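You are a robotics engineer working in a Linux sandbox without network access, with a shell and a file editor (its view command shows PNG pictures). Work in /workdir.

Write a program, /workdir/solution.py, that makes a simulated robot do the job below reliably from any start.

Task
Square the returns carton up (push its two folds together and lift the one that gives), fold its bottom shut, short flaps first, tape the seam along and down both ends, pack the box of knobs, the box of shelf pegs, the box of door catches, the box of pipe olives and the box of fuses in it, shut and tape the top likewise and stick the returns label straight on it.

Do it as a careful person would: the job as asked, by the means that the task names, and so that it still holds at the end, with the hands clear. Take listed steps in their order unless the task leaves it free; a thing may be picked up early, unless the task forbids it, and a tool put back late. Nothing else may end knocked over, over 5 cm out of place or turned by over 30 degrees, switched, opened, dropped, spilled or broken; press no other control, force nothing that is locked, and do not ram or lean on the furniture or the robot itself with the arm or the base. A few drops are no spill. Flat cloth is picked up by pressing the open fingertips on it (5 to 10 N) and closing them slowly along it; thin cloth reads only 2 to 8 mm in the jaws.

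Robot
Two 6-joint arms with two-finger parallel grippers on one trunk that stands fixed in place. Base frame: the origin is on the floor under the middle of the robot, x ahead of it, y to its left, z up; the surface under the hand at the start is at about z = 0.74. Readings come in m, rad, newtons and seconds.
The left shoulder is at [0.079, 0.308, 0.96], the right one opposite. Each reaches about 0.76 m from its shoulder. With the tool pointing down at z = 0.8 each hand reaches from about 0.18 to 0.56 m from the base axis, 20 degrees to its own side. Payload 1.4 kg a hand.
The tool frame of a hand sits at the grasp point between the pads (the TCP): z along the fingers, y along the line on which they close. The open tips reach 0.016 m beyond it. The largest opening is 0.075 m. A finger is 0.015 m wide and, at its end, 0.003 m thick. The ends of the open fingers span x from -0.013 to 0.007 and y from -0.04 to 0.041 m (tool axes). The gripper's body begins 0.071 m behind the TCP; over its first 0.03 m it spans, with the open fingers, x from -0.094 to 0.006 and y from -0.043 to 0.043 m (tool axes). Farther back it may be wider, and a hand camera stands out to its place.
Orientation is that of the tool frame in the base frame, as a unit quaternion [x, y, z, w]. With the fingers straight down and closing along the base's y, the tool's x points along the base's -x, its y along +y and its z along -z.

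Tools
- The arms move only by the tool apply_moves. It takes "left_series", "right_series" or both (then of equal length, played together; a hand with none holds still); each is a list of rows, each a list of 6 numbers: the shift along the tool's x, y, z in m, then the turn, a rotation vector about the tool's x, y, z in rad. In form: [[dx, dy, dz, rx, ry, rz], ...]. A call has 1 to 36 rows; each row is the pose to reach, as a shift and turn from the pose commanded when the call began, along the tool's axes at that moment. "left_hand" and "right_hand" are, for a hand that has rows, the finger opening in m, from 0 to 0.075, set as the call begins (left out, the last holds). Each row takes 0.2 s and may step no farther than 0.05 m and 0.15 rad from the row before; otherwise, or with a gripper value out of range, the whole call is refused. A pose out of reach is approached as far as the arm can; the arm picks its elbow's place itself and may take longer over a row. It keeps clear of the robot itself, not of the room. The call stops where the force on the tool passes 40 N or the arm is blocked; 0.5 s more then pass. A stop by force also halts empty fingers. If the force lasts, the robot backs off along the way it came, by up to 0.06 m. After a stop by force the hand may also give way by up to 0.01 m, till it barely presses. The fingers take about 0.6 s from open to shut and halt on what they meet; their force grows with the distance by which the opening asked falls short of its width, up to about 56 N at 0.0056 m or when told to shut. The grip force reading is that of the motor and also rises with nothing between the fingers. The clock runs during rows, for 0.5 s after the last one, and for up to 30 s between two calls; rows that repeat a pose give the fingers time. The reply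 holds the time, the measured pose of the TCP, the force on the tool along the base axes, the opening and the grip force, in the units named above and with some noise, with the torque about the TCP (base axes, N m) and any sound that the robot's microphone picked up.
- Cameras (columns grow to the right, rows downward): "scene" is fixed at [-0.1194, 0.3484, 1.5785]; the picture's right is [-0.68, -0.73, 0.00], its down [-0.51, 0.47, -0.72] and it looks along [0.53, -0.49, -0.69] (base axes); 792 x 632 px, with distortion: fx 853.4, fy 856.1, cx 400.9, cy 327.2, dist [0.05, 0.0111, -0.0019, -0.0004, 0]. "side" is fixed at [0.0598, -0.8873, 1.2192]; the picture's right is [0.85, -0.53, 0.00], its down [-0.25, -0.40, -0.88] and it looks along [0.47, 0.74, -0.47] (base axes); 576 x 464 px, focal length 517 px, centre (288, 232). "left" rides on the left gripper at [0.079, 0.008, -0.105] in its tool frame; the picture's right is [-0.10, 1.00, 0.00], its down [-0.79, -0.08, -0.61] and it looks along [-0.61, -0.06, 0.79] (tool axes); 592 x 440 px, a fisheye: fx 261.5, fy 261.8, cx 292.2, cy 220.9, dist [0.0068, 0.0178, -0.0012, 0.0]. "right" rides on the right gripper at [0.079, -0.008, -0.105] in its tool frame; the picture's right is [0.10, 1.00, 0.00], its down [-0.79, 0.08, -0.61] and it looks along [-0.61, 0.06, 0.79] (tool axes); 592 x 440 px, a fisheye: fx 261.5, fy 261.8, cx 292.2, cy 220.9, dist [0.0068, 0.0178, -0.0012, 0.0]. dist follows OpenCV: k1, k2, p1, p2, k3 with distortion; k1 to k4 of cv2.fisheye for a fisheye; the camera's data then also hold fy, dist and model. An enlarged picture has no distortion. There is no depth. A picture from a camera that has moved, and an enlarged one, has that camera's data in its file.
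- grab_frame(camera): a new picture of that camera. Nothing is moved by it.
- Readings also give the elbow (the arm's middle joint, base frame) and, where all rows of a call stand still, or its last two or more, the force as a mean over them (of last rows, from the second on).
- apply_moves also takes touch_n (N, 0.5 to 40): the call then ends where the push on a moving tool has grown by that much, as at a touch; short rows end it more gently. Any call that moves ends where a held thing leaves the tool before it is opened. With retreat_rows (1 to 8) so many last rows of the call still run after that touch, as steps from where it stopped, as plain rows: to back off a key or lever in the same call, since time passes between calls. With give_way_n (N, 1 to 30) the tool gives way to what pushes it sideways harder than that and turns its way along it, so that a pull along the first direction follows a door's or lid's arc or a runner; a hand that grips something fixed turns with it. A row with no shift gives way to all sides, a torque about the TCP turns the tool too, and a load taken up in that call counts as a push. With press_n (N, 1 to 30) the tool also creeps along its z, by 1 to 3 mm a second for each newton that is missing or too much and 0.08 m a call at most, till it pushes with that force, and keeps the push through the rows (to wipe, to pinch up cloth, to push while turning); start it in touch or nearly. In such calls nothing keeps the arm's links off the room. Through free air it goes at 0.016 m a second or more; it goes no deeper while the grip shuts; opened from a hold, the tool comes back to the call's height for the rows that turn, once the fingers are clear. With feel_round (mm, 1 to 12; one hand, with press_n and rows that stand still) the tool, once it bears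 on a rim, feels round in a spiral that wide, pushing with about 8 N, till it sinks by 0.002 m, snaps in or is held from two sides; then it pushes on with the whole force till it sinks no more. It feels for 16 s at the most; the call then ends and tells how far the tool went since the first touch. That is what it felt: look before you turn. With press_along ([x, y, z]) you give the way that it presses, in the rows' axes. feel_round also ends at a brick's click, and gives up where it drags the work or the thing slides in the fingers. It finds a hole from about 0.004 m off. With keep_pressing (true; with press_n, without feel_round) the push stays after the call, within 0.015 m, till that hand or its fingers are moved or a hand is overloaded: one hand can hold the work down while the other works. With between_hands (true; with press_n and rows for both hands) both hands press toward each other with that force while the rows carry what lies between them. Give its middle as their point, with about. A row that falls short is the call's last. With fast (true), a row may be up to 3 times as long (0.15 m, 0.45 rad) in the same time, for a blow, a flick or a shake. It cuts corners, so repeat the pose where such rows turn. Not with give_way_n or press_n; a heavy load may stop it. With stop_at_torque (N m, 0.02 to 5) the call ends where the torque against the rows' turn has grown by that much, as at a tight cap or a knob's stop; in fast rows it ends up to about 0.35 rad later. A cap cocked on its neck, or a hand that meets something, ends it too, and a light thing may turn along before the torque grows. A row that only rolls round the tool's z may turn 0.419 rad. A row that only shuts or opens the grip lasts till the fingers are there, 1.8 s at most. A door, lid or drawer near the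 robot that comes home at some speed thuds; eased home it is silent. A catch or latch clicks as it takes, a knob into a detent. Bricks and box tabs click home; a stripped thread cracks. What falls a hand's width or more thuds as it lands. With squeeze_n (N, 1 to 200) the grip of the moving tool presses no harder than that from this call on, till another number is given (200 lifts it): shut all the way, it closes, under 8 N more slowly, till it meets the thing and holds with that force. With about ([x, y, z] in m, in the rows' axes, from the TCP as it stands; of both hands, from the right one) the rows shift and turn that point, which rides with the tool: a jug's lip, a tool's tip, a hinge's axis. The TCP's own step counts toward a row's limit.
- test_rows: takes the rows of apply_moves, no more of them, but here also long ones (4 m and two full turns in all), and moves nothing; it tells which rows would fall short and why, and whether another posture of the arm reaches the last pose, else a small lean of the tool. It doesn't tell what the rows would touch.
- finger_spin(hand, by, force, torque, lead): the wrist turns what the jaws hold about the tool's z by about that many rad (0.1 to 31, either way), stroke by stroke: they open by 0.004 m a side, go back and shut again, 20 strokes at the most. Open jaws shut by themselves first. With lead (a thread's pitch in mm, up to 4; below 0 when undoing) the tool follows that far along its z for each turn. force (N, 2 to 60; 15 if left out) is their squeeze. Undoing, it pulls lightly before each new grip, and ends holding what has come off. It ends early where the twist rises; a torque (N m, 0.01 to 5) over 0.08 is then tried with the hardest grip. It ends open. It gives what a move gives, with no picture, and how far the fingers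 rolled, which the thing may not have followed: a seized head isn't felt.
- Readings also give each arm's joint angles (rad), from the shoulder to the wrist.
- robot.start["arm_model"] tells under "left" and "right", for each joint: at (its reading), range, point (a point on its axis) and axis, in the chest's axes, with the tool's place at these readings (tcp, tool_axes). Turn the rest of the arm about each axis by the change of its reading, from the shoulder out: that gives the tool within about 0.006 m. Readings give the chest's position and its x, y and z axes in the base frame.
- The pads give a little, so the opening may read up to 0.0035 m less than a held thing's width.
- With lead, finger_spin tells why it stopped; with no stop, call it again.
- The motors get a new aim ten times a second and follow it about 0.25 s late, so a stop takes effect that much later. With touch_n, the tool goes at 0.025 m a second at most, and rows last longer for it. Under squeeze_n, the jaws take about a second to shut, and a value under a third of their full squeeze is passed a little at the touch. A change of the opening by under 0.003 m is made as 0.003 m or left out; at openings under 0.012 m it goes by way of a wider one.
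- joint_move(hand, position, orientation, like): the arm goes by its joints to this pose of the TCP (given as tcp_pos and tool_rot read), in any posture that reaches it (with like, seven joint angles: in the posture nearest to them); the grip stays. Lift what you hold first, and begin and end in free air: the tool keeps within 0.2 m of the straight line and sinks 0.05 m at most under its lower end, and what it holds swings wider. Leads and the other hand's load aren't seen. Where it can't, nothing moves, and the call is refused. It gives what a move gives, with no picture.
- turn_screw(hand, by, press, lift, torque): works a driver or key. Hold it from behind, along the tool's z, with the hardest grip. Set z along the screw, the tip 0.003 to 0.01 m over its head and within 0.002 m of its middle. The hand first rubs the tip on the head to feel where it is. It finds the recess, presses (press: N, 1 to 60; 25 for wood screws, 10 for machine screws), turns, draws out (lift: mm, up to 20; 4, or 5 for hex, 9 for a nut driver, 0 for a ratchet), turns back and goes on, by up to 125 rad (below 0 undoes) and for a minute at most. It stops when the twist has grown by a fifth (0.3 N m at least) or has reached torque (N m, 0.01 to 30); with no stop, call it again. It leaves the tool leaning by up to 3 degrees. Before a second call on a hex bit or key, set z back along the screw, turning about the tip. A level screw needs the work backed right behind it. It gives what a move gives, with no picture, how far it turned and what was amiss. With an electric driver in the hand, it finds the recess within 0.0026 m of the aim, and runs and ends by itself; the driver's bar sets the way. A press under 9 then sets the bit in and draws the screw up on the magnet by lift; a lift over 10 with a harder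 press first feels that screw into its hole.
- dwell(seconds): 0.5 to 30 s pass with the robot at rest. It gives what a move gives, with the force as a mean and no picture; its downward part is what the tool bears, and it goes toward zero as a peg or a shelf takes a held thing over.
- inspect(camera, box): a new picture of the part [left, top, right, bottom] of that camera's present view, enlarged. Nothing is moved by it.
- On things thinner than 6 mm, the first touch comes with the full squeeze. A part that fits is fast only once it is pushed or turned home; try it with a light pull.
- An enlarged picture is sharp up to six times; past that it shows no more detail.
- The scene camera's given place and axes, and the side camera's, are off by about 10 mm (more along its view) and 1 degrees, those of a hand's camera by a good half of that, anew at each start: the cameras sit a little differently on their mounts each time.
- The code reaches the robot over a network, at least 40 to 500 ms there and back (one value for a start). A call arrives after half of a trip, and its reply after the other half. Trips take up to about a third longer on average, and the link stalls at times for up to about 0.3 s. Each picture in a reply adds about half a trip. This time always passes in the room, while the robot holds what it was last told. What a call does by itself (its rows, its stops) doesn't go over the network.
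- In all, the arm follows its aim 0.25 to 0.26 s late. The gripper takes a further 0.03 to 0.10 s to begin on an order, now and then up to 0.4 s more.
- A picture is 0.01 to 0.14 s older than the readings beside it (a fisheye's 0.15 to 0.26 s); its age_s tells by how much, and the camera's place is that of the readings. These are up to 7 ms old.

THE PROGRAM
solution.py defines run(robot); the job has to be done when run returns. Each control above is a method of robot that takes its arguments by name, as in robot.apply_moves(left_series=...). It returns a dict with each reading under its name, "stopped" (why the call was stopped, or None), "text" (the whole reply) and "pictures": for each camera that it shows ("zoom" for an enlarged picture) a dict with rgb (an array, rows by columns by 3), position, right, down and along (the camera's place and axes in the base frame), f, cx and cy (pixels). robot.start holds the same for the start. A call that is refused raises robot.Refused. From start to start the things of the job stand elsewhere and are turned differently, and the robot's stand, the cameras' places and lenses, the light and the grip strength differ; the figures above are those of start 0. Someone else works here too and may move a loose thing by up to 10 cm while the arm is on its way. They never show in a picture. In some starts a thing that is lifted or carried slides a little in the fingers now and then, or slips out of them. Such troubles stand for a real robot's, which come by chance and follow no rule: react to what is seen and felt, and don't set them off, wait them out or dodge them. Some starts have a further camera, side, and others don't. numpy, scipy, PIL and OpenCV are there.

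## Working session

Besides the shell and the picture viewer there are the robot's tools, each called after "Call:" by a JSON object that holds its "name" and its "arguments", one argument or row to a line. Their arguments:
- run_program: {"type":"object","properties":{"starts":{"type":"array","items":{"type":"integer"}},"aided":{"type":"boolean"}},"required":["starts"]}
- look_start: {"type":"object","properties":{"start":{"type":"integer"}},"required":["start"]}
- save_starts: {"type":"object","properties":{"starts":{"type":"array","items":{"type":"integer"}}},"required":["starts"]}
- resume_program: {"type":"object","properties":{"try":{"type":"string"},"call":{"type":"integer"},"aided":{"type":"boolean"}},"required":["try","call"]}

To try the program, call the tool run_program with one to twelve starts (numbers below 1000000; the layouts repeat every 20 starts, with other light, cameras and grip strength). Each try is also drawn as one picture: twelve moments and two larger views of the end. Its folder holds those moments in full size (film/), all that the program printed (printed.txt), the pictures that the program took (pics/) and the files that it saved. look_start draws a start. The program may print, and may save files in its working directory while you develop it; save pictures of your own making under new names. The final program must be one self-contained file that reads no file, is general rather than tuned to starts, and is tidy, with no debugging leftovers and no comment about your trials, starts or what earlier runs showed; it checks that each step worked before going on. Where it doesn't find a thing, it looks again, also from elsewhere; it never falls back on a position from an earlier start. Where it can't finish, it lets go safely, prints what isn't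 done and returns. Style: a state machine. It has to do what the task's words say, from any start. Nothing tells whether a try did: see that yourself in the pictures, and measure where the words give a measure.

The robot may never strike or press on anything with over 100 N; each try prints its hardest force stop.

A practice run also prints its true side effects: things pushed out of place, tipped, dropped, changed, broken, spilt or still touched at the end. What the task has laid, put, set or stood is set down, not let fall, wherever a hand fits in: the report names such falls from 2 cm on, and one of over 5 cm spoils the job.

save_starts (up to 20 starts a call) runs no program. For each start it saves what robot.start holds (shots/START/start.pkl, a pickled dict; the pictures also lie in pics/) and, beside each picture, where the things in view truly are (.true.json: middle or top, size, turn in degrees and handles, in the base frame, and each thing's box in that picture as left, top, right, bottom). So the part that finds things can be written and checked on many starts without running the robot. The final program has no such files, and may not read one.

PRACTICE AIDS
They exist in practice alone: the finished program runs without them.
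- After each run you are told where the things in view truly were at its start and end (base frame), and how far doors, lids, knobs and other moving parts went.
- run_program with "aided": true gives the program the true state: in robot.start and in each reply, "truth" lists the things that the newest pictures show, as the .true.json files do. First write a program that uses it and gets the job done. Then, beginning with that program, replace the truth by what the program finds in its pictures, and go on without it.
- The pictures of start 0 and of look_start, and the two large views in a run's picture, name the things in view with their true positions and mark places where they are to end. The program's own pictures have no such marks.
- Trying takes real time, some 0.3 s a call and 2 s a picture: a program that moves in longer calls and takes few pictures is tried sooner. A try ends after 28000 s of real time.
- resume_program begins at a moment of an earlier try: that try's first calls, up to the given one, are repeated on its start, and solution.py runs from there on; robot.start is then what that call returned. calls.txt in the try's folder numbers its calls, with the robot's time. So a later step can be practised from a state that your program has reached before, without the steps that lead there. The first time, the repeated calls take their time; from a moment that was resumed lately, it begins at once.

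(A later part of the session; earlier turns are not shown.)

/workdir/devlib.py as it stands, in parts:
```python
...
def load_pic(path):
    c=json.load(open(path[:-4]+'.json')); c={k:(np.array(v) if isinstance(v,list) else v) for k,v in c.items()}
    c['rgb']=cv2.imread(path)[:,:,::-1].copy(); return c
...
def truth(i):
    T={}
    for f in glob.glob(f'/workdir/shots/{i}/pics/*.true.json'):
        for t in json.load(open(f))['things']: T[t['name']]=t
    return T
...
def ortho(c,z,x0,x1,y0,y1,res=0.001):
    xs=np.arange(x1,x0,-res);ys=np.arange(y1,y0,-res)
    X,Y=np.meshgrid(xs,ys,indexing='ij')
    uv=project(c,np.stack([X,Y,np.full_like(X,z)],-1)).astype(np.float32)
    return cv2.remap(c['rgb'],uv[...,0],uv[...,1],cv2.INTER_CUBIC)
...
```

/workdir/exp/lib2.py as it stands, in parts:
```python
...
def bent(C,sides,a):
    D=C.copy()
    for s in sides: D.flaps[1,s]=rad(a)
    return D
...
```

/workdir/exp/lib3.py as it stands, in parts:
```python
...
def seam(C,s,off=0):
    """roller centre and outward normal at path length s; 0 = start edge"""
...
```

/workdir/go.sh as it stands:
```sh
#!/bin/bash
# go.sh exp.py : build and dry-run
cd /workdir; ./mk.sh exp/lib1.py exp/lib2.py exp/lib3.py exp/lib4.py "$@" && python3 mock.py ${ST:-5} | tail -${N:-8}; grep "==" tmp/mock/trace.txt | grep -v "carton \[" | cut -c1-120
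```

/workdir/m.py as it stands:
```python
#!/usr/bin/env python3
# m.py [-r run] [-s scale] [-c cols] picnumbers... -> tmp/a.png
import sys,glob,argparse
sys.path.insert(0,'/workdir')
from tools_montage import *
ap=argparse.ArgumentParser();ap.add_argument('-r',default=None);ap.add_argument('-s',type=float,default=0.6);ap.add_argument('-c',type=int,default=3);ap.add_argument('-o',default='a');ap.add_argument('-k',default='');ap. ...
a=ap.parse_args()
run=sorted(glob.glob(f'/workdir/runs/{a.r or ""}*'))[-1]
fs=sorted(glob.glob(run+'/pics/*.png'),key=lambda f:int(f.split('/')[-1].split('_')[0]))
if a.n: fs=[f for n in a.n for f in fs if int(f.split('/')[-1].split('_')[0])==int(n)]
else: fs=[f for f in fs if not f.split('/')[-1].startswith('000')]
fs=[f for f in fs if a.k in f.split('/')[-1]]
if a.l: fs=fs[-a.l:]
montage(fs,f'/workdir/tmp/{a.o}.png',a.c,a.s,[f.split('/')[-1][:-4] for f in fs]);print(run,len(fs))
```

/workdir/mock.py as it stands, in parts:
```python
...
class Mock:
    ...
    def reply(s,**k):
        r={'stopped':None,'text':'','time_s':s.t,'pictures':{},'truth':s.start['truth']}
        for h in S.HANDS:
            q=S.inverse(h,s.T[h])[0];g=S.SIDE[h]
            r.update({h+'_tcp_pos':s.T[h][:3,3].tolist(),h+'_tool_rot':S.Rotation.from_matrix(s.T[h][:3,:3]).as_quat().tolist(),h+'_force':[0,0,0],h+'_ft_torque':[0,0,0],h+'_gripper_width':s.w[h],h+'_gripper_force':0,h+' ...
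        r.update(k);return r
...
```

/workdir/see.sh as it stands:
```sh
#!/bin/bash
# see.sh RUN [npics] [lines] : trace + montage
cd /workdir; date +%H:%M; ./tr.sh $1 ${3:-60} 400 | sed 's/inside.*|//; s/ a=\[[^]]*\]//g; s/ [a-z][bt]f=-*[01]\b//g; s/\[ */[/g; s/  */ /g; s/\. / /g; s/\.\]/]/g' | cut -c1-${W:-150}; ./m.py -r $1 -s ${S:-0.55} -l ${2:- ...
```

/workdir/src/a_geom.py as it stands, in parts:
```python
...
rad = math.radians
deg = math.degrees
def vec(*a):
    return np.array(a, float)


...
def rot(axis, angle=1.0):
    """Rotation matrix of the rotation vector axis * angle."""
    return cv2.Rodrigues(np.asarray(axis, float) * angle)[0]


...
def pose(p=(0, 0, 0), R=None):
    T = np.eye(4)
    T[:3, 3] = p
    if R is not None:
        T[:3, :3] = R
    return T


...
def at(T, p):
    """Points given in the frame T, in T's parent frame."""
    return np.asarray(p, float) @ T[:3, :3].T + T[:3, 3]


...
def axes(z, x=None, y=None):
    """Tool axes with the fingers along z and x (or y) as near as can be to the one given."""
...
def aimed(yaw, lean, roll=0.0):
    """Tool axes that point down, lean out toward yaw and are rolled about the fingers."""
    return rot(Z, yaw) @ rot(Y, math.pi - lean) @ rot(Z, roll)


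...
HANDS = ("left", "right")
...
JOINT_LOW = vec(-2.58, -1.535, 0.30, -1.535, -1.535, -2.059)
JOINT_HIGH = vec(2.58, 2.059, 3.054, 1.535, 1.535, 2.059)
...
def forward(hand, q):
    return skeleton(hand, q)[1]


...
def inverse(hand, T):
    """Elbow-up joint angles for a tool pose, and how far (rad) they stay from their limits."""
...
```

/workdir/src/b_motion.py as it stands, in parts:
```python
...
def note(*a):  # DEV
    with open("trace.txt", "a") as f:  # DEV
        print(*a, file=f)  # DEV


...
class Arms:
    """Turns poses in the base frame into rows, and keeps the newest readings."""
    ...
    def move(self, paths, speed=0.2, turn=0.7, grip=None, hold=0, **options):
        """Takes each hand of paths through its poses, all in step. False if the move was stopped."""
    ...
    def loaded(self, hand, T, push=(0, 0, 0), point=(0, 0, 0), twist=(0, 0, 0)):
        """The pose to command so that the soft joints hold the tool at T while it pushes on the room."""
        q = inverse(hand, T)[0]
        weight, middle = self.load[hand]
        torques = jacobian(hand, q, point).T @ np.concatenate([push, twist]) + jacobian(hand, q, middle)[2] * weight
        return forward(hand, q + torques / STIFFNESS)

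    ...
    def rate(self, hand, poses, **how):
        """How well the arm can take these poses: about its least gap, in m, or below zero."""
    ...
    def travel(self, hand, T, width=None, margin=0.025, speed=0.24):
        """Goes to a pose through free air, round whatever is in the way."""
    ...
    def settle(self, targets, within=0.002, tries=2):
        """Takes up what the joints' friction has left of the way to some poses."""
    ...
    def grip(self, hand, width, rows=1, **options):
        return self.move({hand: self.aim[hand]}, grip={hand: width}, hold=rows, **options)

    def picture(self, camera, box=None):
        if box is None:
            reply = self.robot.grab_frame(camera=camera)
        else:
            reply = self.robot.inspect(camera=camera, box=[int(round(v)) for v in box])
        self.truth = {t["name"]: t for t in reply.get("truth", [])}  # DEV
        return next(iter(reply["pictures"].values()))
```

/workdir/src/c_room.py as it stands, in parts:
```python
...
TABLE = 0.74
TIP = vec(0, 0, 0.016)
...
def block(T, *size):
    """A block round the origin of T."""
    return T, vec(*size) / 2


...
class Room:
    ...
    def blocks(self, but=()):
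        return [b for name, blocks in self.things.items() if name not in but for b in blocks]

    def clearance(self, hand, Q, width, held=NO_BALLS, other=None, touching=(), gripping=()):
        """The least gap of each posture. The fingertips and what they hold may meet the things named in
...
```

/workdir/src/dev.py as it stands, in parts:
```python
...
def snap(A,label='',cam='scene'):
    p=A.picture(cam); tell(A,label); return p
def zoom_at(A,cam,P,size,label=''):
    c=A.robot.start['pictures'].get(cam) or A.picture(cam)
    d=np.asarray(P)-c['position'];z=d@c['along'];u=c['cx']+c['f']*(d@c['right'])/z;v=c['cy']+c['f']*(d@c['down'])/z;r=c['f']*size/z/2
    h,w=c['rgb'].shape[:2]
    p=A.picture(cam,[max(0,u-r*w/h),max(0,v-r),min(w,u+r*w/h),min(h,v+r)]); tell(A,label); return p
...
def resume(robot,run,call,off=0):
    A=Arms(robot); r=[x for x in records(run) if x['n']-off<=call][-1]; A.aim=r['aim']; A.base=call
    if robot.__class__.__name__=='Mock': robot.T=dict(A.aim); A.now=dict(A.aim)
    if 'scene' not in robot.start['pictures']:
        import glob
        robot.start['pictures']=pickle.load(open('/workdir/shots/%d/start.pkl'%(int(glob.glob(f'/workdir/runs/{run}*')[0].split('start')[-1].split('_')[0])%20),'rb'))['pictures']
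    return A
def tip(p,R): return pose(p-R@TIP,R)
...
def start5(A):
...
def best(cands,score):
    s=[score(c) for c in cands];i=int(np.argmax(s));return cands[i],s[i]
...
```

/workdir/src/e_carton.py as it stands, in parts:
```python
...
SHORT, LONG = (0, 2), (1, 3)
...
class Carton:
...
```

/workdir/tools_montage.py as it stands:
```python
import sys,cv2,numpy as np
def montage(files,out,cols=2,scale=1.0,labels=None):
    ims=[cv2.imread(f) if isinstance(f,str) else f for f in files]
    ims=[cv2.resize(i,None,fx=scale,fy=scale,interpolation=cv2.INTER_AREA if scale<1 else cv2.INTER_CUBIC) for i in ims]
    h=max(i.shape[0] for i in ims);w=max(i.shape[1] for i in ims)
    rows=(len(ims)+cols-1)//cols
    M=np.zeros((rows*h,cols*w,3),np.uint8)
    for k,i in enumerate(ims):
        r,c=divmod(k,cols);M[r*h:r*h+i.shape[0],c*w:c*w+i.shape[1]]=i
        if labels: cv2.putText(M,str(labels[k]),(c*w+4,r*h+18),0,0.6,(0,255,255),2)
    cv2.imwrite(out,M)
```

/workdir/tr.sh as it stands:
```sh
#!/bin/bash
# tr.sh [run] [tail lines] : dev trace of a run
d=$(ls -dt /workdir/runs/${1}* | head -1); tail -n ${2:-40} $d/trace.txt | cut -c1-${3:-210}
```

View /workdir/tmp/a.png

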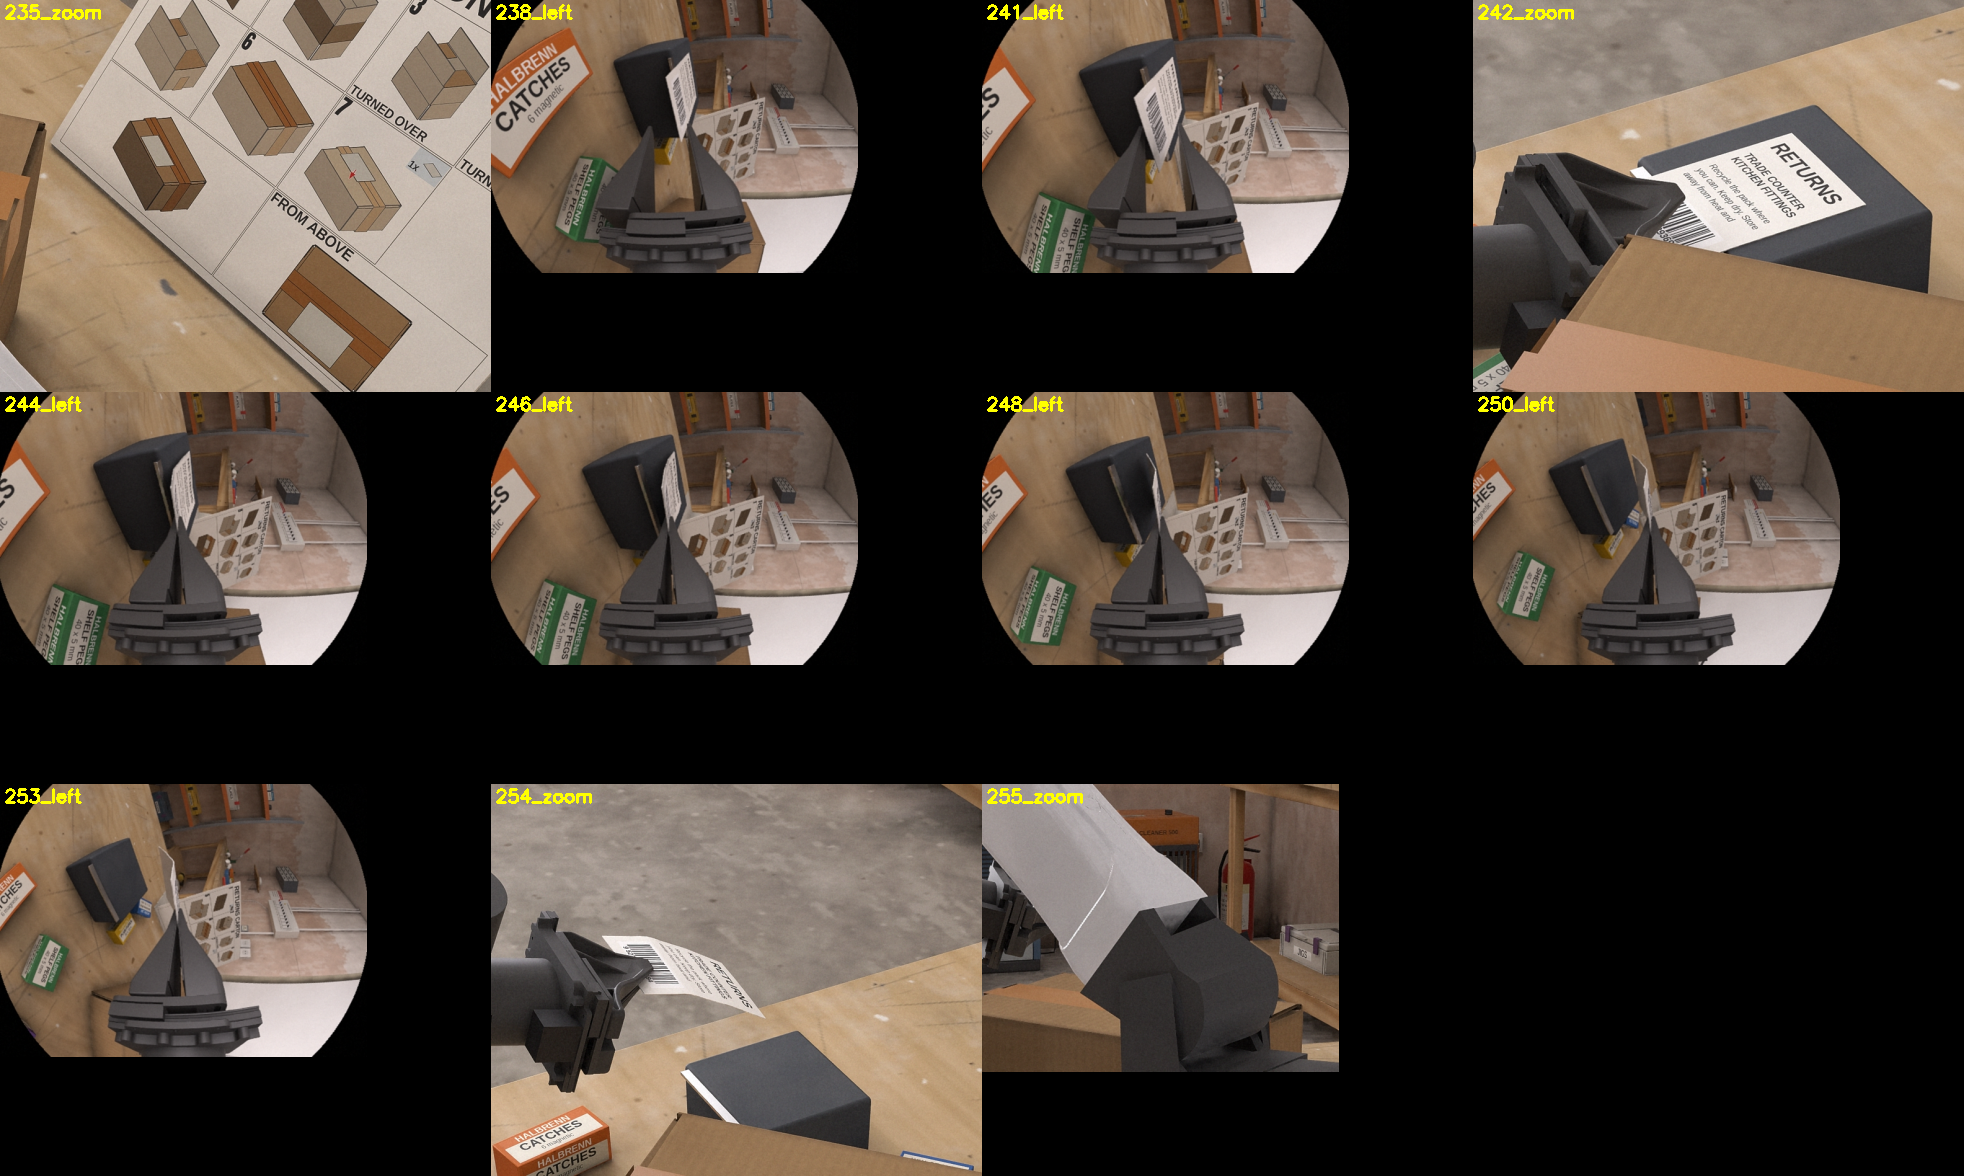

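```bash
cd /workdir
cat > exp/e31.py <<'E'
def run(robot):
    A=resume(robot,'043',205); G0=start5(A)
    C=Carton(pose((0.414,-0.189,0.876),rot(Z,rad(-48))),rad(90));C=bent(bent(C,SHORT,90),LONG,90)
    A.room.things['carton']=C.blocks()
    y=0.04
    def H(x,z,p): return C.T@tip(vec(x,y,0.053+z),axes(X*math.cos(rad(p))-Z*math.sin(rad(p)),y=Z))
    def show(l): zoom_at(A,'scene',at(C.T,(0,y,0.06)),0.22,l);note(A.truth.get('returns label'))
    def F(c,x,z=0,f=0,dy=0): return A.loaded('right',tip(at(C.T,(x,y+dy,0.053+z)),aimed(*c)),-f*Z,TIP)
    A.travel('left',H(-0.035,0.08,10));A.settle({'left':H(-0.035,0.08,10)})
    c,s=best([(rad(a),rad(l),rad(r)) for a in range(-60,140,20) for l in range(10,51,10) for r in range(-180,180,30)],
        lambda c:min(0.015,A.rate('right',[F(c,0.03),F(c,0.03,0.04)],touching=('carton',),other=H(-0.04,0.005,30),width=0),A.rate('right',[F(c,-0.05)],touching=('carton',),other=None,width=0))-0.01*c[1]);note('== press',np.degrees(c),s)
    A.move({'left':H(-0.035,0.04,10)},speed=0.04);show('touch')
    A.move({'left':H(-0.038,0.022,18)},speed=0.04);show('lower')
    A.move({'left':H(-0.04,0.006,30)},speed=0.04);show('low')
    A.travel('right',F(c,0.03,0.04),0,margin=0.015);A.move({'right':[F(c,0.03),F(c,0.03,0,6)]},speed=0.05);show('pressed')
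    A.grip('left',0.012,3);show('open')
    A.move({'left':H(-0.085,0.012,25)},speed=0.03);show('out')
    A.move({'left':H(-0.14,0.08,20)},speed=0.1);show('away')
    A.move({'right':[F(c,0.03,0,3),F(c,-0.05,0,3)]},speed=0.04);show('wiped')
    A.move({'right':[F(c,-0.05),F(c,-0.05,0.08)]},speed=0.1);show('done');snap(A,'','right')
E
./go.sh exp/e31.py
```

```text
!!!!!! REACH call 19 {'right': (0.01, 4, array([0.43, 0.41, 1.13, 1.52, 0.16, 1.64]))}
sim time 21.7 calls 21
== press [-40.  10.  30.] 0.01325467074800567
```

Call:
{"name": "resume_program", "arguments": {
  "try": "043_start5",
  "call": 205,
  "aided": true
}}

```text
start 5: the program ran to its end; ended at 412 s after 22 calls; force stops 0; side effects: none; picture: runs/044_start5/film.png
truly, at the start (base frame, m): returns carton middle [0.425, -0.195, 0.742], turned -90.0 degrees; box of knobs middle [0.269, 0.078, 0.758], turned -95.0 degrees; returns carton inside top [0.38, -0.195, 0.828], turned -90.0 degrees; box of shelf pegs middle [0.381, 0.075, 0.755], turned -163.0 degrees; box of door catches middle [0.388, 0.18, 0.757], turned 10.0 degrees; box of pipe olives middle [0.635, -0.014, 0.756], turned 130.0 degrees; box of fuses middle [0.55, -0.007, 0.754], turned 2.0 degrees; returns label middle [0.53, 0.105, 0.815], turned -90.0 degrees; returns carton left bottom flap middle [0.335, -0.16, 0.749], turned to 0.0 degrees (shut 90.0, open 0.0); returns carton front bottom flap middle [0.331, -0.195, 0.742], turned to 0.0 degrees (shut 90.0, open 0.0); returns carton left wall middle [0.425, -0.16, 0.749], turned to 2.0 degrees (shut 90.0, open 0.0); returns carton back bottom flap middle [0.331, -0.365, 0.752], turned to 0.0 degrees (shut 90.0, open 0.0); returns carton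 right bottom flap middle [0.335, -0.4, 0.745], turned to -0.0 degrees (shut 90.0, open 0.0); returns carton back wall middle [0.425, -0.365, 0.752], turned to 178.0 degrees (shut 90.0, open 0.0); returns carton left top flap middle [0.515, -0.16, 0.749], turned to 0.0 degrees (shut 90.0, open 0.0); returns carton front top flap middle [0.519, -0.195, 0.742], turned to 0.0 degrees (shut 90.0, open 0.0)
truly, at the end (base frame, m): returns carton middle [0.309, -0.2, 0.876], turned -47.0 degrees; box of knobs middle [0.269, 0.078, 0.758], turned -95.0 degrees; returns carton inside top [0.373, -0.141, 0.921], turned -47.0 degrees; box of shelf pegs middle [0.381, 0.075, 0.755], turned -163.0 degrees; box of door catches middle [0.388, 0.18, 0.757], turned 10.0 degrees; box of pipe olives middle [0.635, -0.014, 0.756], turned 130.0 degrees; box of fuses middle [0.55, -0.007, 0.754], turned 2.0 degrees; returns label middle [0.406, -0.113, 0.929], turned -137.0 degrees; returns carton back bottom flap middle [0.408, -0.115, 0.927], turned to 90.3 degrees (shut 90.0, open 0.0); returns carton left bottom flap middle [0.32, -0.086, 0.923], turned to 90.0 degrees (shut 90.0, open 0.0); returns carton front bottom flap middle [0.341, -0.171, 0.927], turned to 90.2 degrees (shut 90.0, open 0.0); returns carton right bottom flap middle [0.43, -0.2, 0.916], turned to 100.0 degrees (shut 90.0, open 0.0); returns carton left wall middle [0.292, -0.054, 0.876], turned to 88.0 degrees (shut 90.0, open 0.0); returns carton back wall middle [0.44, -0.086, 0.876], turned to 92.0 degrees (shut 90.0, open 0.0); returns carton right wall middle [0.458, -0.232, 0.876], turned to 88.0 degrees (shut 90.0, open 0.0); returns carton left top flap middle [0.292, -0.054, 0.787], turned to 0.0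 degrees (shut 90.0, open 0.0)
truly, parts that move: returns carton left bottom flap turns from 90 (shut) to 0 (open) degrees: 0 at the start, 0 to 90 on the way, 90 at the end; returns carton front bottom flap turns from 90 (shut) to 0 (open) degrees: 0 at the start, 0 to 90.2 on the way, 90.2 at the end; returns carton left wall turns from 90 (shut) to 0 (open) degrees: 2 at the start, 2 to 88 on the way, 88 at the end; returns carton back bottom flap turns from 90 (shut) to 0 (open) degrees: 0 at the start, 0 to 90.3 on the way, 90.3 at the end; returns carton right bottom flap turns from 90 (shut) to 0 (open) degrees: -0 at the start, -0 to 100 on the way, 100 at the end; returns carton back wall turns from 90 (shut) to 0 (open) degrees: 178 at the start, 92 to 178 on the way, 92 at the end; returns carton left top flap turns from 90 (shut) to 0 (open) degrees: 0 at the start, 0 to 0 on the way, 0 at the end; returns carton front top flap turns from 90 (shut) to 0 (open) degrees: 0 at the start, 0 to 0.7 on the way, 0.7 at the end
```

```bash
cd /workdir && S=0.55 C=4 W=200 ./see.sh 044 10 45 | grep -v "^=="
```

```text
14:21
 [206] t=385.0 l p=[0.41 -0.12 1.009] e=[1 4 -2] F=[-2 2 1] w=0.4
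 [207] t=386.1 l p=[0.41 -0.124 1.012] e=[1 5 -2] F=[-0 1 0] w=0.4
 [208] t=389.1 l p=[0.41 -0.124 0.977] e=[1 0 5] F=[0 0 1] w=0.4
{'name': 'returns label', 'centre': [0.448, -0.16, 0.954], 'size': [0.076, 0.114, 0.0], 'yaw': -139.0, 'tilt': 27, 'foot_top_z': [0.929, 0.98]}
 [210] t=390.8 l p=[0.407 -0.12 0.948] e=[-1 2 -8] F=[0 1 -1] w=0.4
{'name': 'returns label', 'centre': [0.446, -0.16, 0.94], 'size': [0.076, 0.114, 0.0], 'yaw': -140.0, 'tilt': 9, 'foot_top_z': [0.929, 0.951]}
 [212] t=392.3 l p=[0.41 -0.124 0.951] e=[3 -1 8] F=[-1 0 1] w=0.4
{'name': 'returns label', 'centre': [0.447, -0.164, 0.942], 'size': [0.076, 0.114, 0.0], 'yaw': -140.0, 'tilt': 7, 'foot_top_z': [0.928, 0.955]}
 [214] t=396.3 r p=[0.461 -0.182 0.977] e=[-1 1 -8] F=[1 -1 -1] w=0.0
 [215] t=398.3 r p=[0.462 -0.181 0.949] e=[9 6 22] F=[2 0 9] w=0.0
{'name': 'returns label', 'centre': [0.447, -0.164, 0.941], 'size': [0.076, 0.114, 0.0], 'yaw': -140.0, 'tilt': 7, 'foot_top_z': [0.929, 0.954]}
 [217] t=400.2 l p=[0.408 -0.124 0.948] e=[1 -1 5] F=[0 0 -0] w=12.1
{'name': 'returns label', 'centre': [0.446, -0.161, 0.936], 'size': [0.076, 0.114, 0.0], 'yaw': -138.0, 'tilt': 2, 'foot_top_z': [0.929, 0.943]}
 [219] t=402.9 l p=[0.38 -0.09 0.947] e=[3 -1 -1] F=[1 -1 -1] w=12.1
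{'name': 'returns label', 'centre': [0.446, -0.16, 0.93], 'size': [0.076, 0.114, 0.0], 'yaw': -138.0, 'tilt': 2, 'foot_top_z': [0.928, 0.931]}
 [221] t=405.0 l p=[0.34 -0.05 1.015] e=[1 -3 1] F=[1 -2 -0] w=12.5
{'name': 'returns label', 'centre': [0.446, -0.16, 0.93], 'size': [0.076, 0.114, 0.0], 'yaw': -138.0, 'tilt': 2, 'foot_top_z': [0.928, 0.931]}
 [223] t=408.6 r p=[0.42 -0.13 0.95] e=[15 -4 13] F=[3 -1 6] w=0.0
{'name': 'returns label', 'centre': [0.406, -0.114, 0.929], 'size': [0.076, 0.114, 0.0], 'yaw': -137.0, 'tilt': 0, 'foot_top_z': [0.928, 0.93]}
 [225] t=410.6 r p=[0.413 -0.125 1.027] e=[5 -2 2] F=[-2 -2 -2] w=0.0
{'name': 'returns label', 'centre': [0.406, -0.113, 0.929], 'size': [0.076, 0.114, 0.0], 'yaw': -137.0, 'tilt': 0, 'foot_top_z': [0.929, 0.929]}
```

View /workdir/tmp/a.png

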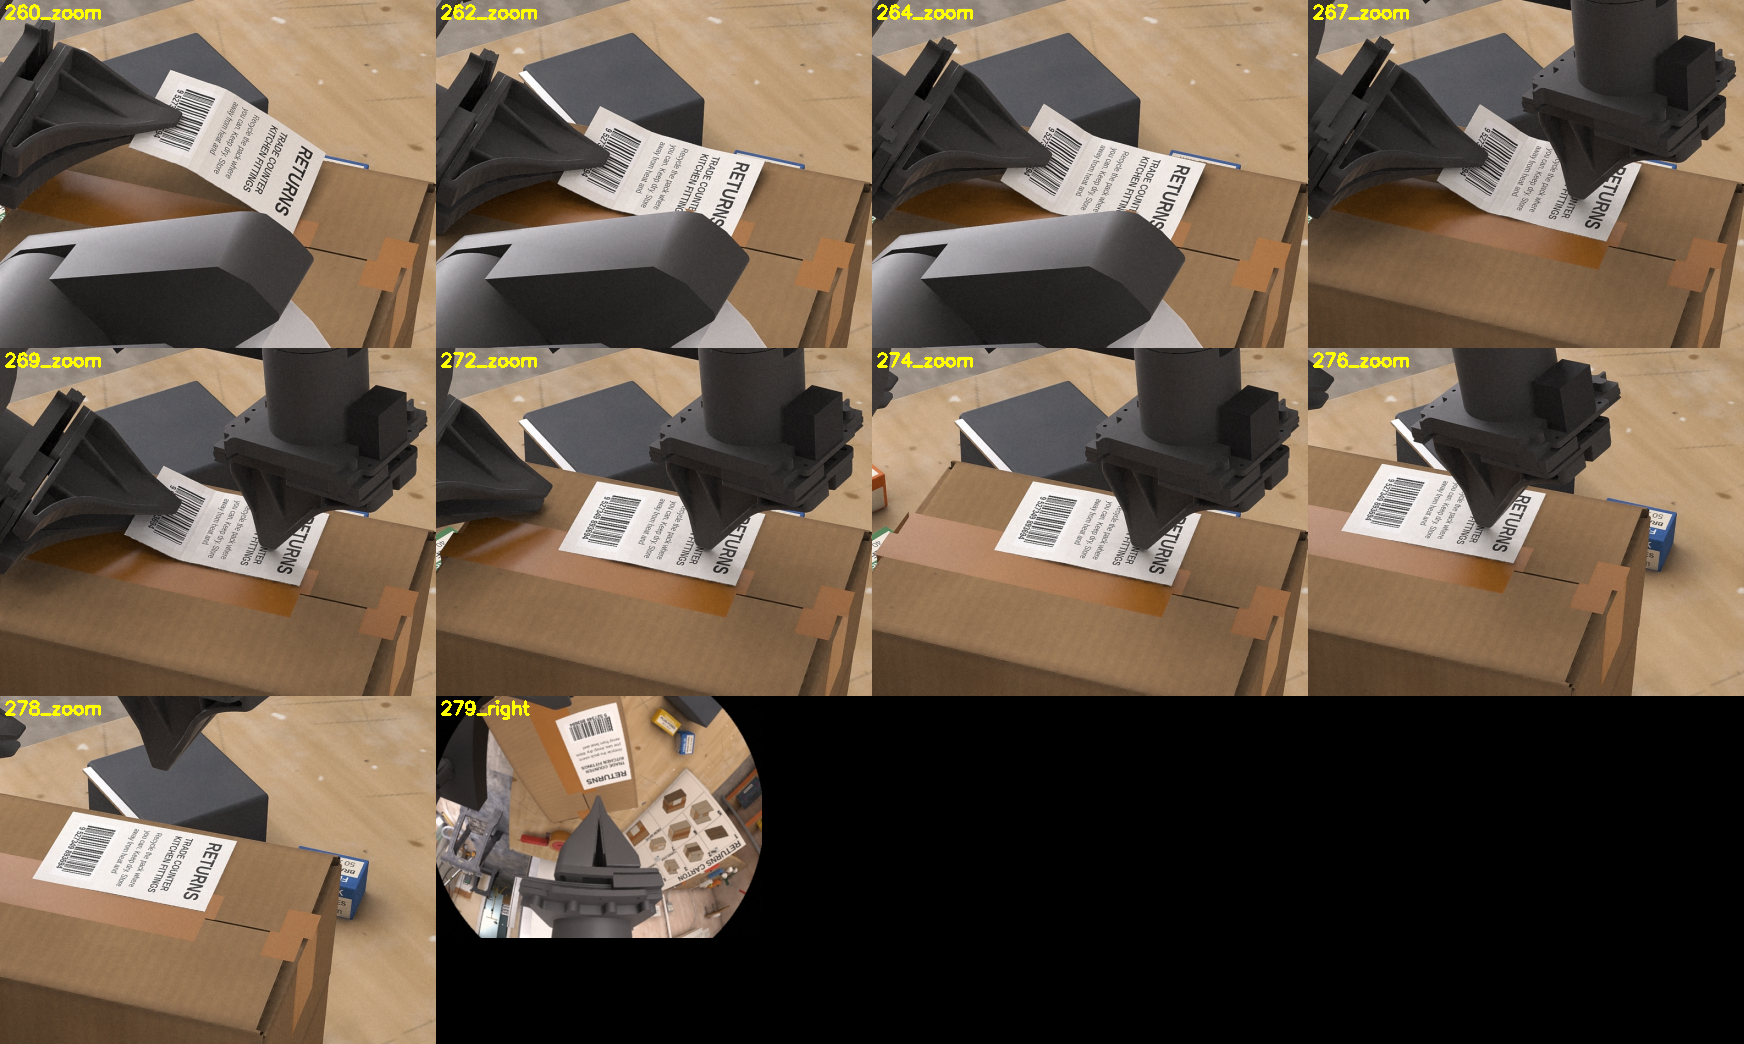

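```bash
cd /workdir
cat > exp/e32.py <<'E'
def run(robot):
    A=Arms(robot);rng=np.random.default_rng(1)
    A.room.things['stuff']=[block(pose((0.6,0,0.77)),1,2,0.1),block(pose((0.85,-0.3,0.9)),0.44,0.7,0.34)]
    park={'left':pose((0.15,0.62,1.0),aimed(1.3,0.4)),'right':pose((0.15,-0.62,1.0),aimed(-1.3,0.4))}
    for h in HANDS: A.travel(h,park[h])
    A.picture('scene')
    for x in (0.35,0.6):
        for y in (-0.6,-0.3,0,0.25):
            try: zoom_at(A,'scene',(x,y,0.74),0.32)
            except Exception as e: note('zoom',e)
    for h in HANDS:
        Q=[]
        while len(Q)<26:
            q=rng.uniform(JOINT_LOW+0.12,JOINT_HIGH-0.12);T=forward(h,q)
            c=at(T,(0.079,0,-0.105));d=T[:3,:3]@vec(-0.45,0,0.89)
            if d[2]>-0.35 or T[2,3]>1.02 or not 0.25<T[0,3]<0.55 or inverse(h,T)[1]<0.1: continue
            p=c+d*(TABLE-c[2])/d[2]
            if not(0.35<p[0]<0.65 and -0.62<p[1]<0.2) or A.rate(h,[T])<0.011 or A.clearance(h,q)[0]<0.03: continue
            Q.append(q)
        while Q:
            i=int(np.argmin([np.abs(q-A.joints[h]).max() for q in Q]));q=Q.pop(i)
            try: A.travel(h,forward(h,q),speed=0.24)
            except Trouble as e: note(e);continue
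            p=A.picture(h)
            with open('cal.pkl','ab') as f: pickle.dump(dict(hand=h,pic=p,reply={k:v for k,v in A.reply.items() if k!='pictures'},truth=A.truth),f)
        A.travel(h,park[h])
E
./go.sh exp/e32.py
```

```text
sim time 126.10000000000001 calls 120
```

Call:
{"name": "run_program", "arguments": {
  "starts": [5,25,2,47],
  "aided": true
}}

```text
start 5: the program ran to its end; ended at 154 s after 120 calls; force stops 0; side effects: none; picture: runs/045_start5/film.png
truly, at the start (base frame, m): returns carton middle [0.425, -0.195, 0.742], turned -90.0 degrees; box of knobs middle [0.269, 0.078, 0.758], turned -95.0 degrees; returns carton inside top [0.38, -0.195, 0.828], turned -90.0 degrees; box of shelf pegs middle [0.381, 0.075, 0.755], turned -163.0 degrees; box of door catches middle [0.388, 0.18, 0.757], turned 10.0 degrees; box of pipe olives middle [0.635, -0.014, 0.756], turned 130.0 degrees; box of fuses middle [0.55, -0.007, 0.754], turned 2.0 degrees; returns label middle [0.53, 0.105, 0.815], turned -90.0 degrees; returns carton left bottom flap middle [0.335, -0.16, 0.749], turned to 0.0 degrees (shut 90.0, open 0.0); returns carton front bottom flap middle [0.331, -0.195, 0.742], turned to 0.0 degrees (shut 90.0, open 0.0); returns carton left wall middle [0.425, -0.16, 0.749], turned to 2.0 degrees (shut 90.0, open 0.0); returns carton back bottom flap middle [0.331, -0.365, 0.752], turned to 0.0 degrees (shut 90.0, open 0.0); returns carton right bottom flap middle [0.335, -0.4, 0.745], turned to -0.0 degrees (shut 90.0, open 0.0); returns carton back wall middle [0.425, -0.365, 0.752], turned to 178.0 degrees (shut 90.0, open 0.0); returns carton left top flap middle [0.515, -0.16, 0.749], turned to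 0.0 degrees (shut 90.0, open 0.0); returns carton front top flap middle [0.519, -0.195, 0.742], turned to 0.0 degrees (shut 90.0, open 0.0)
truly, at the end (base frame, m): returns carton middle [0.425, -0.195, 0.742], turned -90.0 degrees; box of knobs middle [0.269, 0.078, 0.758], turned -95.0 degrees; returns carton inside top [0.38, -0.195, 0.828], turned -90.0 degrees; box of shelf pegs middle [0.381, 0.075, 0.755], turned -163.0 degrees; box of door catches middle [0.388, 0.18, 0.757], turned 10.0 degrees; box of pipe olives middle [0.635, -0.014, 0.756], turned 130.0 degrees; box of fuses middle [0.55, -0.007, 0.754], turned 2.0 degrees; returns label middle [0.53, 0.105, 0.815], turned -90.0 degrees; returns carton right bottom flap middle [0.335, -0.4, 0.745], turned to -0.0 degrees (shut 90.0, open 0.0); returns carton back bottom flap middle [0.331, -0.365, 0.752], turned to 0.0 degrees (shut 90.0, open 0.0); red tape gun middle [0.449, -0.616, 0.769], turned 10.0 degrees; returns carton right wall middle [0.425, -0.4, 0.745], turned to 2.0 degrees (shut 90.0, open 0.0); returns carton back wall middle [0.425, -0.365, 0.752], turned to 178.0 degrees (shut 90.0, open 0.0)
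truly, parts that move: returns carton left bottom flap turns from 90 (shut) to 0 (open) degrees: 0 at the start, 0 to 0 on the way, 0 at the end; returns carton front bottom flap turns from 90 (shut) to 0 (open) degrees: 0 at the start, 0 to 0 on the way, 0 at the end; returns carton left wall turns from 90 (shut) to 0 (open) degrees: 2 at the start, 2 to 2 on the way, 2 at the end; returns carton back bottom flap turns from 90 (shut) to 0 (open) degrees: 0 at the start, 0 to 0 on the way, 0 at the end; returns carton right bottom flap turns from 90 (shut) to 0 (open) degrees: -0 at the start, -0 to -0 on the way, -0 at the end; returns carton back wall turns from 90 (shut) to 0 (open) degrees: 178 at the start, 178 to 178 on the way, 178 at the end; returns carton left top flap turns from 90 (shut) to 0 (open) degrees: 0 at the start, 0 to 0 on the way, 0 at the end; returns carton front top flap turns from 90 (shut) to 0 (open) degrees: 0 at the start, 0 to 0 on the way, 0 at the end

start 25: the program ran to its end; ended at 174 s after 120 calls; force stops 0; side effects: none; picture: runs/045_start25/film.png
truly, at the start (base frame, m): returns carton middle [0.425, -0.195, 0.742], turned -90.0 degrees; box of knobs middle [0.269, 0.078, 0.758], turned -95.0 degrees; returns carton inside top [0.38, -0.195, 0.828], turned -90.0 degrees; box of shelf pegs middle [0.381, 0.075, 0.755], turned -163.0 degrees; box of door catches middle [0.388, 0.18, 0.757], turned 10.0 degrees; box of pipe olives middle [0.635, -0.014, 0.756], turned 130.0 degrees; box of fuses middle [0.55, -0.007, 0.754], turned 2.0 degrees; returns label middle [0.53, 0.105, 0.815], turned -90.0 degrees; returns carton left bottom flap middle [0.335, -0.16, 0.749], turned to 0.0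 degrees (shut 90.0, open 0.0); returns carton front bottom flap middle [0.331, -0.195, 0.742], turned to 0.0 degrees (shut 90.0, open 0.0); returns carton left wall middle [0.425, -0.16, 0.749], turned to 2.0 degrees (shut 90.0, open 0.0); returns carton back bottom flap middle [0.331, -0.365, 0.752], turned to 0.0 degrees (shut 90.0, open 0.0); returns carton back wall middle [0.425, -0.365, 0.752], turned to 178.0 degrees (shut 90.0, open 0.0); returns carton left top flap middle [0.515, -0.16, 0.749], turned to 0.0 degrees (shut 90.0, open 0.0); returns carton right bottom flap middle [0.335, -0.4, 0.745], turned to -0.0 degrees (shut 90.0, open 0.0); returns carton front top flap middle [0.519, -0.195, 0.742], turned to 0.0 degrees (shut 90.0, open 0.0)
truly, at the end (base frame, m): returns carton middle [0.425, -0.195, 0.742], turned -90.0 degrees; box of knobs middle [0.269, 0.078, 0.758], turned -95.0 degrees; returns carton inside top [0.38, -0.195, 0.828], turned -90.0 degrees; box of shelf pegs middle [0.381, 0.075, 0.755], turned -163.0 degrees; box of door catches middle [0.388, 0.18, 0.757], turned 10.0 degrees; box of pipe olives middle [0.635, -0.014, 0.756], turned 130.0 degrees; box of fuses middle [0.55, -0.007, 0.754], turned 2.0 degrees; returns label middle [0.53, 0.105, 0.815], turned -90.0 degrees; returns carton right bottom flap middle [0.335, -0.4, 0.745], turned to -0.0 degrees (shut 90.0, open 0.0); returns carton back bottom flap middle [0.331, -0.365, 0.752], turned to 0.0 degrees (shut 90.0, open 0.0); red tape gun middle [0.449, -0.616, 0.769], turned 10.0 degrees; returns carton right wall middle [0.425, -0.4, 0.745], turned to 2.0 degrees (shut 90.0, open 0.0); returns carton back wall middle [0.425, -0.365, 0.752], turned to 178.0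 degrees (shut 90.0, open 0.0)
truly, parts that move: returns carton left bottom flap turns from 90 (shut) to 0 (open) degrees: 0 at the start, 0 to 0 on the way, 0 at the end; returns carton front bottom flap turns from 90 (shut) to 0 (open) degrees: 0 at the start, 0 to 0 on the way, 0 at the end; returns carton left wall turns from 90 (shut) to 0 (open) degrees: 2 at the start, 2 to 2 on the way, 2 at the end; returns carton back bottom flap turns from 90 (shut) to 0 (open) degrees: 0 at the start, 0 to 0 on the way, 0 at the end; returns carton back wall turns from 90 (shut) to 0 (open) degrees: 178 at the start, 178 to 178 on the way, 178 at the end; returns carton left top flap turns from 90 (shut) to 0 (open) degrees: 0 at the start, 0 to 0 on the way, 0 at the end; returns carton right bottom flap turns from 90 (shut) to 0 (open) degrees: -0 at the start, -0 to -0 on the way, -0 at the end; returns carton front top flap turns from 90 (shut) to 0 (open) degrees: 0 at the start, 0 to 0 on the way, 0 at the end

start 2: the program ran to its end; ended at 131 s after 120 calls; force stops 0; side effects: none; picture: runs/045_start2/film.png
truly, at the start (base frame, m): returns carton middle [0.492, -0.187, 0.742], turned -71.0 degrees; box of knobs middle [0.366, -0.014, 0.758], turned 0.0 degrees; returns carton inside top [0.45, -0.201, 0.828], turned -71.0 degrees; box of shelf pegs middle [0.457, 0.068, 0.755], turned -19.0 degrees; box of door catches middle [0.416, 0.155, 0.757], turned 171.0 degrees; box of pipe olives middle [0.362, 0.07, 0.756], turned -69.0 degrees; box of fuses middle [0.649, -0.008, 0.754], turned 135.0 degrees; returns label middle [0.606, 0.123, 0.815], turned -64.0 degrees; returns carton left bottom flap middle [0.396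, -0.182, 0.749], turned to 0.0 degrees (shut 90.0, open 0.0); returns carton front bottom flap middle [0.403, -0.217, 0.742], turned to 0.0 degrees (shut 90.0, open 0.0); returns carton left wall middle [0.481, -0.153, 0.749], turned to 2.0 degrees (shut 90.0, open 0.0); returns carton back bottom flap middle [0.457, -0.378, 0.752], turned to 0.0 degrees (shut 90.0, open 0.0); returns carton left top flap middle [0.566, -0.125, 0.749], turned to 0.0 degrees (shut 90.0, open 0.0); returns carton front top flap middle [0.581, -0.157, 0.742], turned to 0.0 degrees (shut 90.0, open 0.0); returns carton back wall middle [0.546, -0.348, 0.752], turned to 178.0 degrees (shut 90.0, open 0.0); returns carton right bottom flap middle [0.472, -0.41, 0.745], turned to -0.0 degrees (shut 90.0, open 0.0)
truly, at the end (base frame, m): returns carton middle [0.492, -0.187, 0.742], turned -71.0 degrees; box of knobs middle [0.366, -0.014, 0.758], turned 0.0 degrees; returns carton inside top [0.45, -0.201, 0.828], turned -71.0 degrees; box of shelf pegs middle [0.457, 0.068, 0.755], turned -19.0 degrees; box of door catches middle [0.416, 0.155, 0.757], turned 171.0 degrees; box of pipe olives middle [0.362, 0.07, 0.756], turned -69.0 degrees; box of fuses middle [0.649, -0.008, 0.754], turned 135.0 degrees; returns label middle [0.606, 0.123, 0.815], turned -64.0 degrees; returns carton right bottom flap middle [0.472, -0.41, 0.745], turned to -0.0 degrees (shut 90.0, open 0.0); returns carton back bottom flap middle [0.457, -0.378, 0.752], turned to 0.0 degrees (shut 90.0, open 0.0)
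truly, parts that move: returns carton left bottom flap turns from 90 (shut) to 0 (open) degrees: 0 at the start, 0 to 0 on the way, 0 at the end; returns carton front bottom flap turns from 90 (shut) to 0 (open) degrees: 0 at the start, 0 to 0 on the way, 0 at the end; returns carton left wall turns from 90 (shut) to 0 (open) degrees: 2 at the start, 2 to 2 on the way, 2 at the end; returns carton back bottom flap turns from 90 (shut) to 0 (open) degrees: 0 at the start, 0 to 0 on the way, 0 at the end; returns carton left top flap turns from 90 (shut) to 0 (open) degrees: 0 at the start, 0 to 0 on the way, 0 at the end; returns carton front top flap turns from 90 (shut) to 0 (open) degrees: 0 at the start, 0 to 0 on the way, 0 at the end; returns carton back wall turns from 90 (shut) to 0 (open) degrees: 178 at the start, 178 to 178 on the way, 178 at the end; returns carton right bottom flap turns from 90 (shut) to 0 (open) degrees: -0 at the start, -0 to -0 on the way, -0 at the end

start 47: the program ran to its end; ended at 187 s after 120 calls; force stops 0; side effects: none; picture: runs/045_start47/film.png
truly, at the start (base frame, m): returns carton middle [0.409, -0.207, 0.742], turned -64.0 degrees; box of knobs middle [0.349, 0.018, 0.758], turned 63.0 degrees; returns carton inside top [0.369, -0.227, 0.828], turned -64.0 degrees; box of shelf pegs middle [0.474, 0.02, 0.755], turned -82.0 degrees; box of door catches middle [0.501, 0.134, 0.757], turned 139.0 degrees; box of pipe olives middle [0.366, 0.197, 0.756], turned -174.0 degrees; box of fuses middle [0.621, -0.036, 0.754], turned -92.0 degrees; returns label middle [0.636, 0.101, 0.815], turned -70.0 degrees; returns carton left bottom flap middle [0.313, -0.215, 0.749], turned to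 0.0 degrees (shut 90.0, open 0.0); returns carton front bottom flap middle [0.325, -0.248, 0.742], turned to 0.0 degrees (shut 90.0, open 0.0); returns carton left wall middle [0.394, -0.176, 0.749], turned to 2.0 degrees (shut 90.0, open 0.0); returns carton left top flap middle [0.475, -0.137, 0.749], turned to 0.0 degrees (shut 90.0, open 0.0); returns carton front top flap middle [0.494, -0.167, 0.742], turned to 0.0 degrees (shut 90.0, open 0.0); returns carton back bottom flap middle [0.398, -0.401, 0.752], turned to 0.0 degrees (shut 90.0, open 0.0); returns carton back wall middle [0.482, -0.361, 0.752], turned to 178.0 degrees (shut 90.0, open 0.0); returns carton right bottom flap middle [0.416, -0.431, 0.745], turned to -0.0 degrees (shut 90.0, open 0.0)
truly, at the end (base frame, m): returns carton middle [0.409, -0.207, 0.742], turned -64.0 degrees; box of knobs middle [0.349, 0.018, 0.758], turned 63.0 degrees; returns carton inside top [0.369, -0.227, 0.828], turned -64.0 degrees; box of shelf pegs middle [0.474, 0.02, 0.755], turned -82.0 degrees; box of door catches middle [0.501, 0.134, 0.757], turned 139.0 degrees; box of pipe olives middle [0.366, 0.197, 0.756], turned -174.0 degrees; box of fuses middle [0.621, -0.036, 0.754], turned -92.0 degrees; returns label middle [0.636, 0.101, 0.815], turned -70.0 degrees; returns carton back bottom flap middle [0.398, -0.401, 0.752], turned to 0.0 degrees (shut 90.0, open 0.0); returns carton right bottom flap middle [0.416, -0.431, 0.745], turned to -0.0 degrees (shut 90.0, open 0.0)
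truly, parts that move: returns carton left bottom flap turns from 90 (shut) to 0 (open) degrees: 0 at the start, 0 to 0 on the way, 0 at the end; returns carton front bottom flap turns from 90 (shut) to 0 (open) degrees: 0 at the start, 0 to 0 on the way, 0 at the end; returns carton left wall turns from 90 (shut) to 0 (open) degrees: 2 at the start, 2 to 2 on the way, 2 at the end; returns carton left top flap turns from 90 (shut) to 0 (open) degrees: 0 at the start, 0 to 0 on the way, 0 at the end; returns carton front top flap turns from 90 (shut) to 0 (open) degrees: 0 at the start, 0 to 0 on the way, 0 at the end; returns carton back bottom flap turns from 90 (shut) to 0 (open) degrees: 0 at the start, 0 to 0 on the way, 0 at the end; returns carton back wall turns from 90 (shut) to 0 (open) degrees: 178 at the start, 178 to 178 on the way, 178 at the end; returns carton right bottom flap turns from 90 (shut) to 0 (open) degrees: -0 at the start, -0 to -0 on the way, -0 at the end
```

```bash
cd /workdir && ls runs/045_start5/pics | head -20 && cat runs/045_start5/pics/*_zoom.json | head -c 900; echo; cat $(ls runs/045_start5/pics/*_left.json | sed -n 2p); echo; python3 - <<'E'
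import sys;sys.path.insert(0,'/workdir')
from devlib import *
rows=[]
for s in (5,25,2,47):
    fs=sorted(glob.glob(f'/workdir/runs/045_start{s}/pics/*.png'),key=lambda f:int(f.split('/')[-1].split('_')[0]))
    sc=[f for f in fs if 'scene' in f][-1];L=[f for f in fs if 'left' in f][3];R=[f for f in fs if 'right' in f][5]
    rows.append(np.hstack([ortho(load_pic(f),0.74,0.15,0.85,-0.8,0.35,0.0022) for f in (sc,L,R)]))
cv2.imwrite('/workdir/tmp/a.png',np.vstack(rows)[:,:,::-1])
E
```

```text
000_left.json
000_left.png
000_right.json
000_right.png
000_scene.json
000_scene.png
000_side.json
000_side.png
004_scene.json
004_scene.png
005_zoom.json
005_zoom.png
006_zoom.json
006_zoom.png
007_zoom.json
007_zoom.png
008_zoom.json
008_zoom.png
009_zoom.json
009_zoom.png
{"position": [0.0581, -0.769, 1.4818], "right": [0.8775, -0.4797, 0.0], "down": [-0.3319, -0.6071, -0.722], "along": [0.3463, 0.6335, -0.6919], "f": 1447.2, "cx": 49.6, "cy": -140.5, "age_s": 0.063}{"position": [0.0581, -0.769, 1.4818], "right": [0.8775, -0.4797, 0.0], "down": [-0.3319, -0.6071, -0.722], "along": [0.3463, 0.6335, -0.6919], "f": 1799.1, "cx": 334.9, "cy": 14.0, "age_s": 0.127}{"position": [0.0581, -0.769, 1.4818], "right": [0.8775, -0.4797, 0.0], "down": [-0.3319, -0.6071, -0.722], "along": [0.3463, 0.6335, -0.6919], "f": 2183.3, "cx": 618.0, "cy": 370.2, "age_s": 0.06}{"position": [0.0581, -0.769, 1.4818], "right": [0.8775, -0.4797, 0.0], "down": [-0.3319, -0.6071, -0.722], "along": [0.3463, 0.6335, -0.6919], "f": 2502.5, "cx": 855.8, "cy": 669.3, "age_s": 0.067}{"position": [0.0581, -0.769, 1.4818], "right": [0.8775, -0.4797, 0.0], "down": [-0.3319, -0.6071, -0.722], "a
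{"position": [0.2474, 0.3946, 0.9942], "right": [0.5794, 0.8146, -0.025], "down": [0.2788, -0.1692, 0.9453], "along": [0.7659, -0.5547, -0.3251], "f": 261.5, "cx": 292.2, "cy": 220.9, "fy": 261.8, "dist": [0.0068, 0.0178, -0.0012, 0.0], "model": "fisheye", "age_s": 0.182}
```

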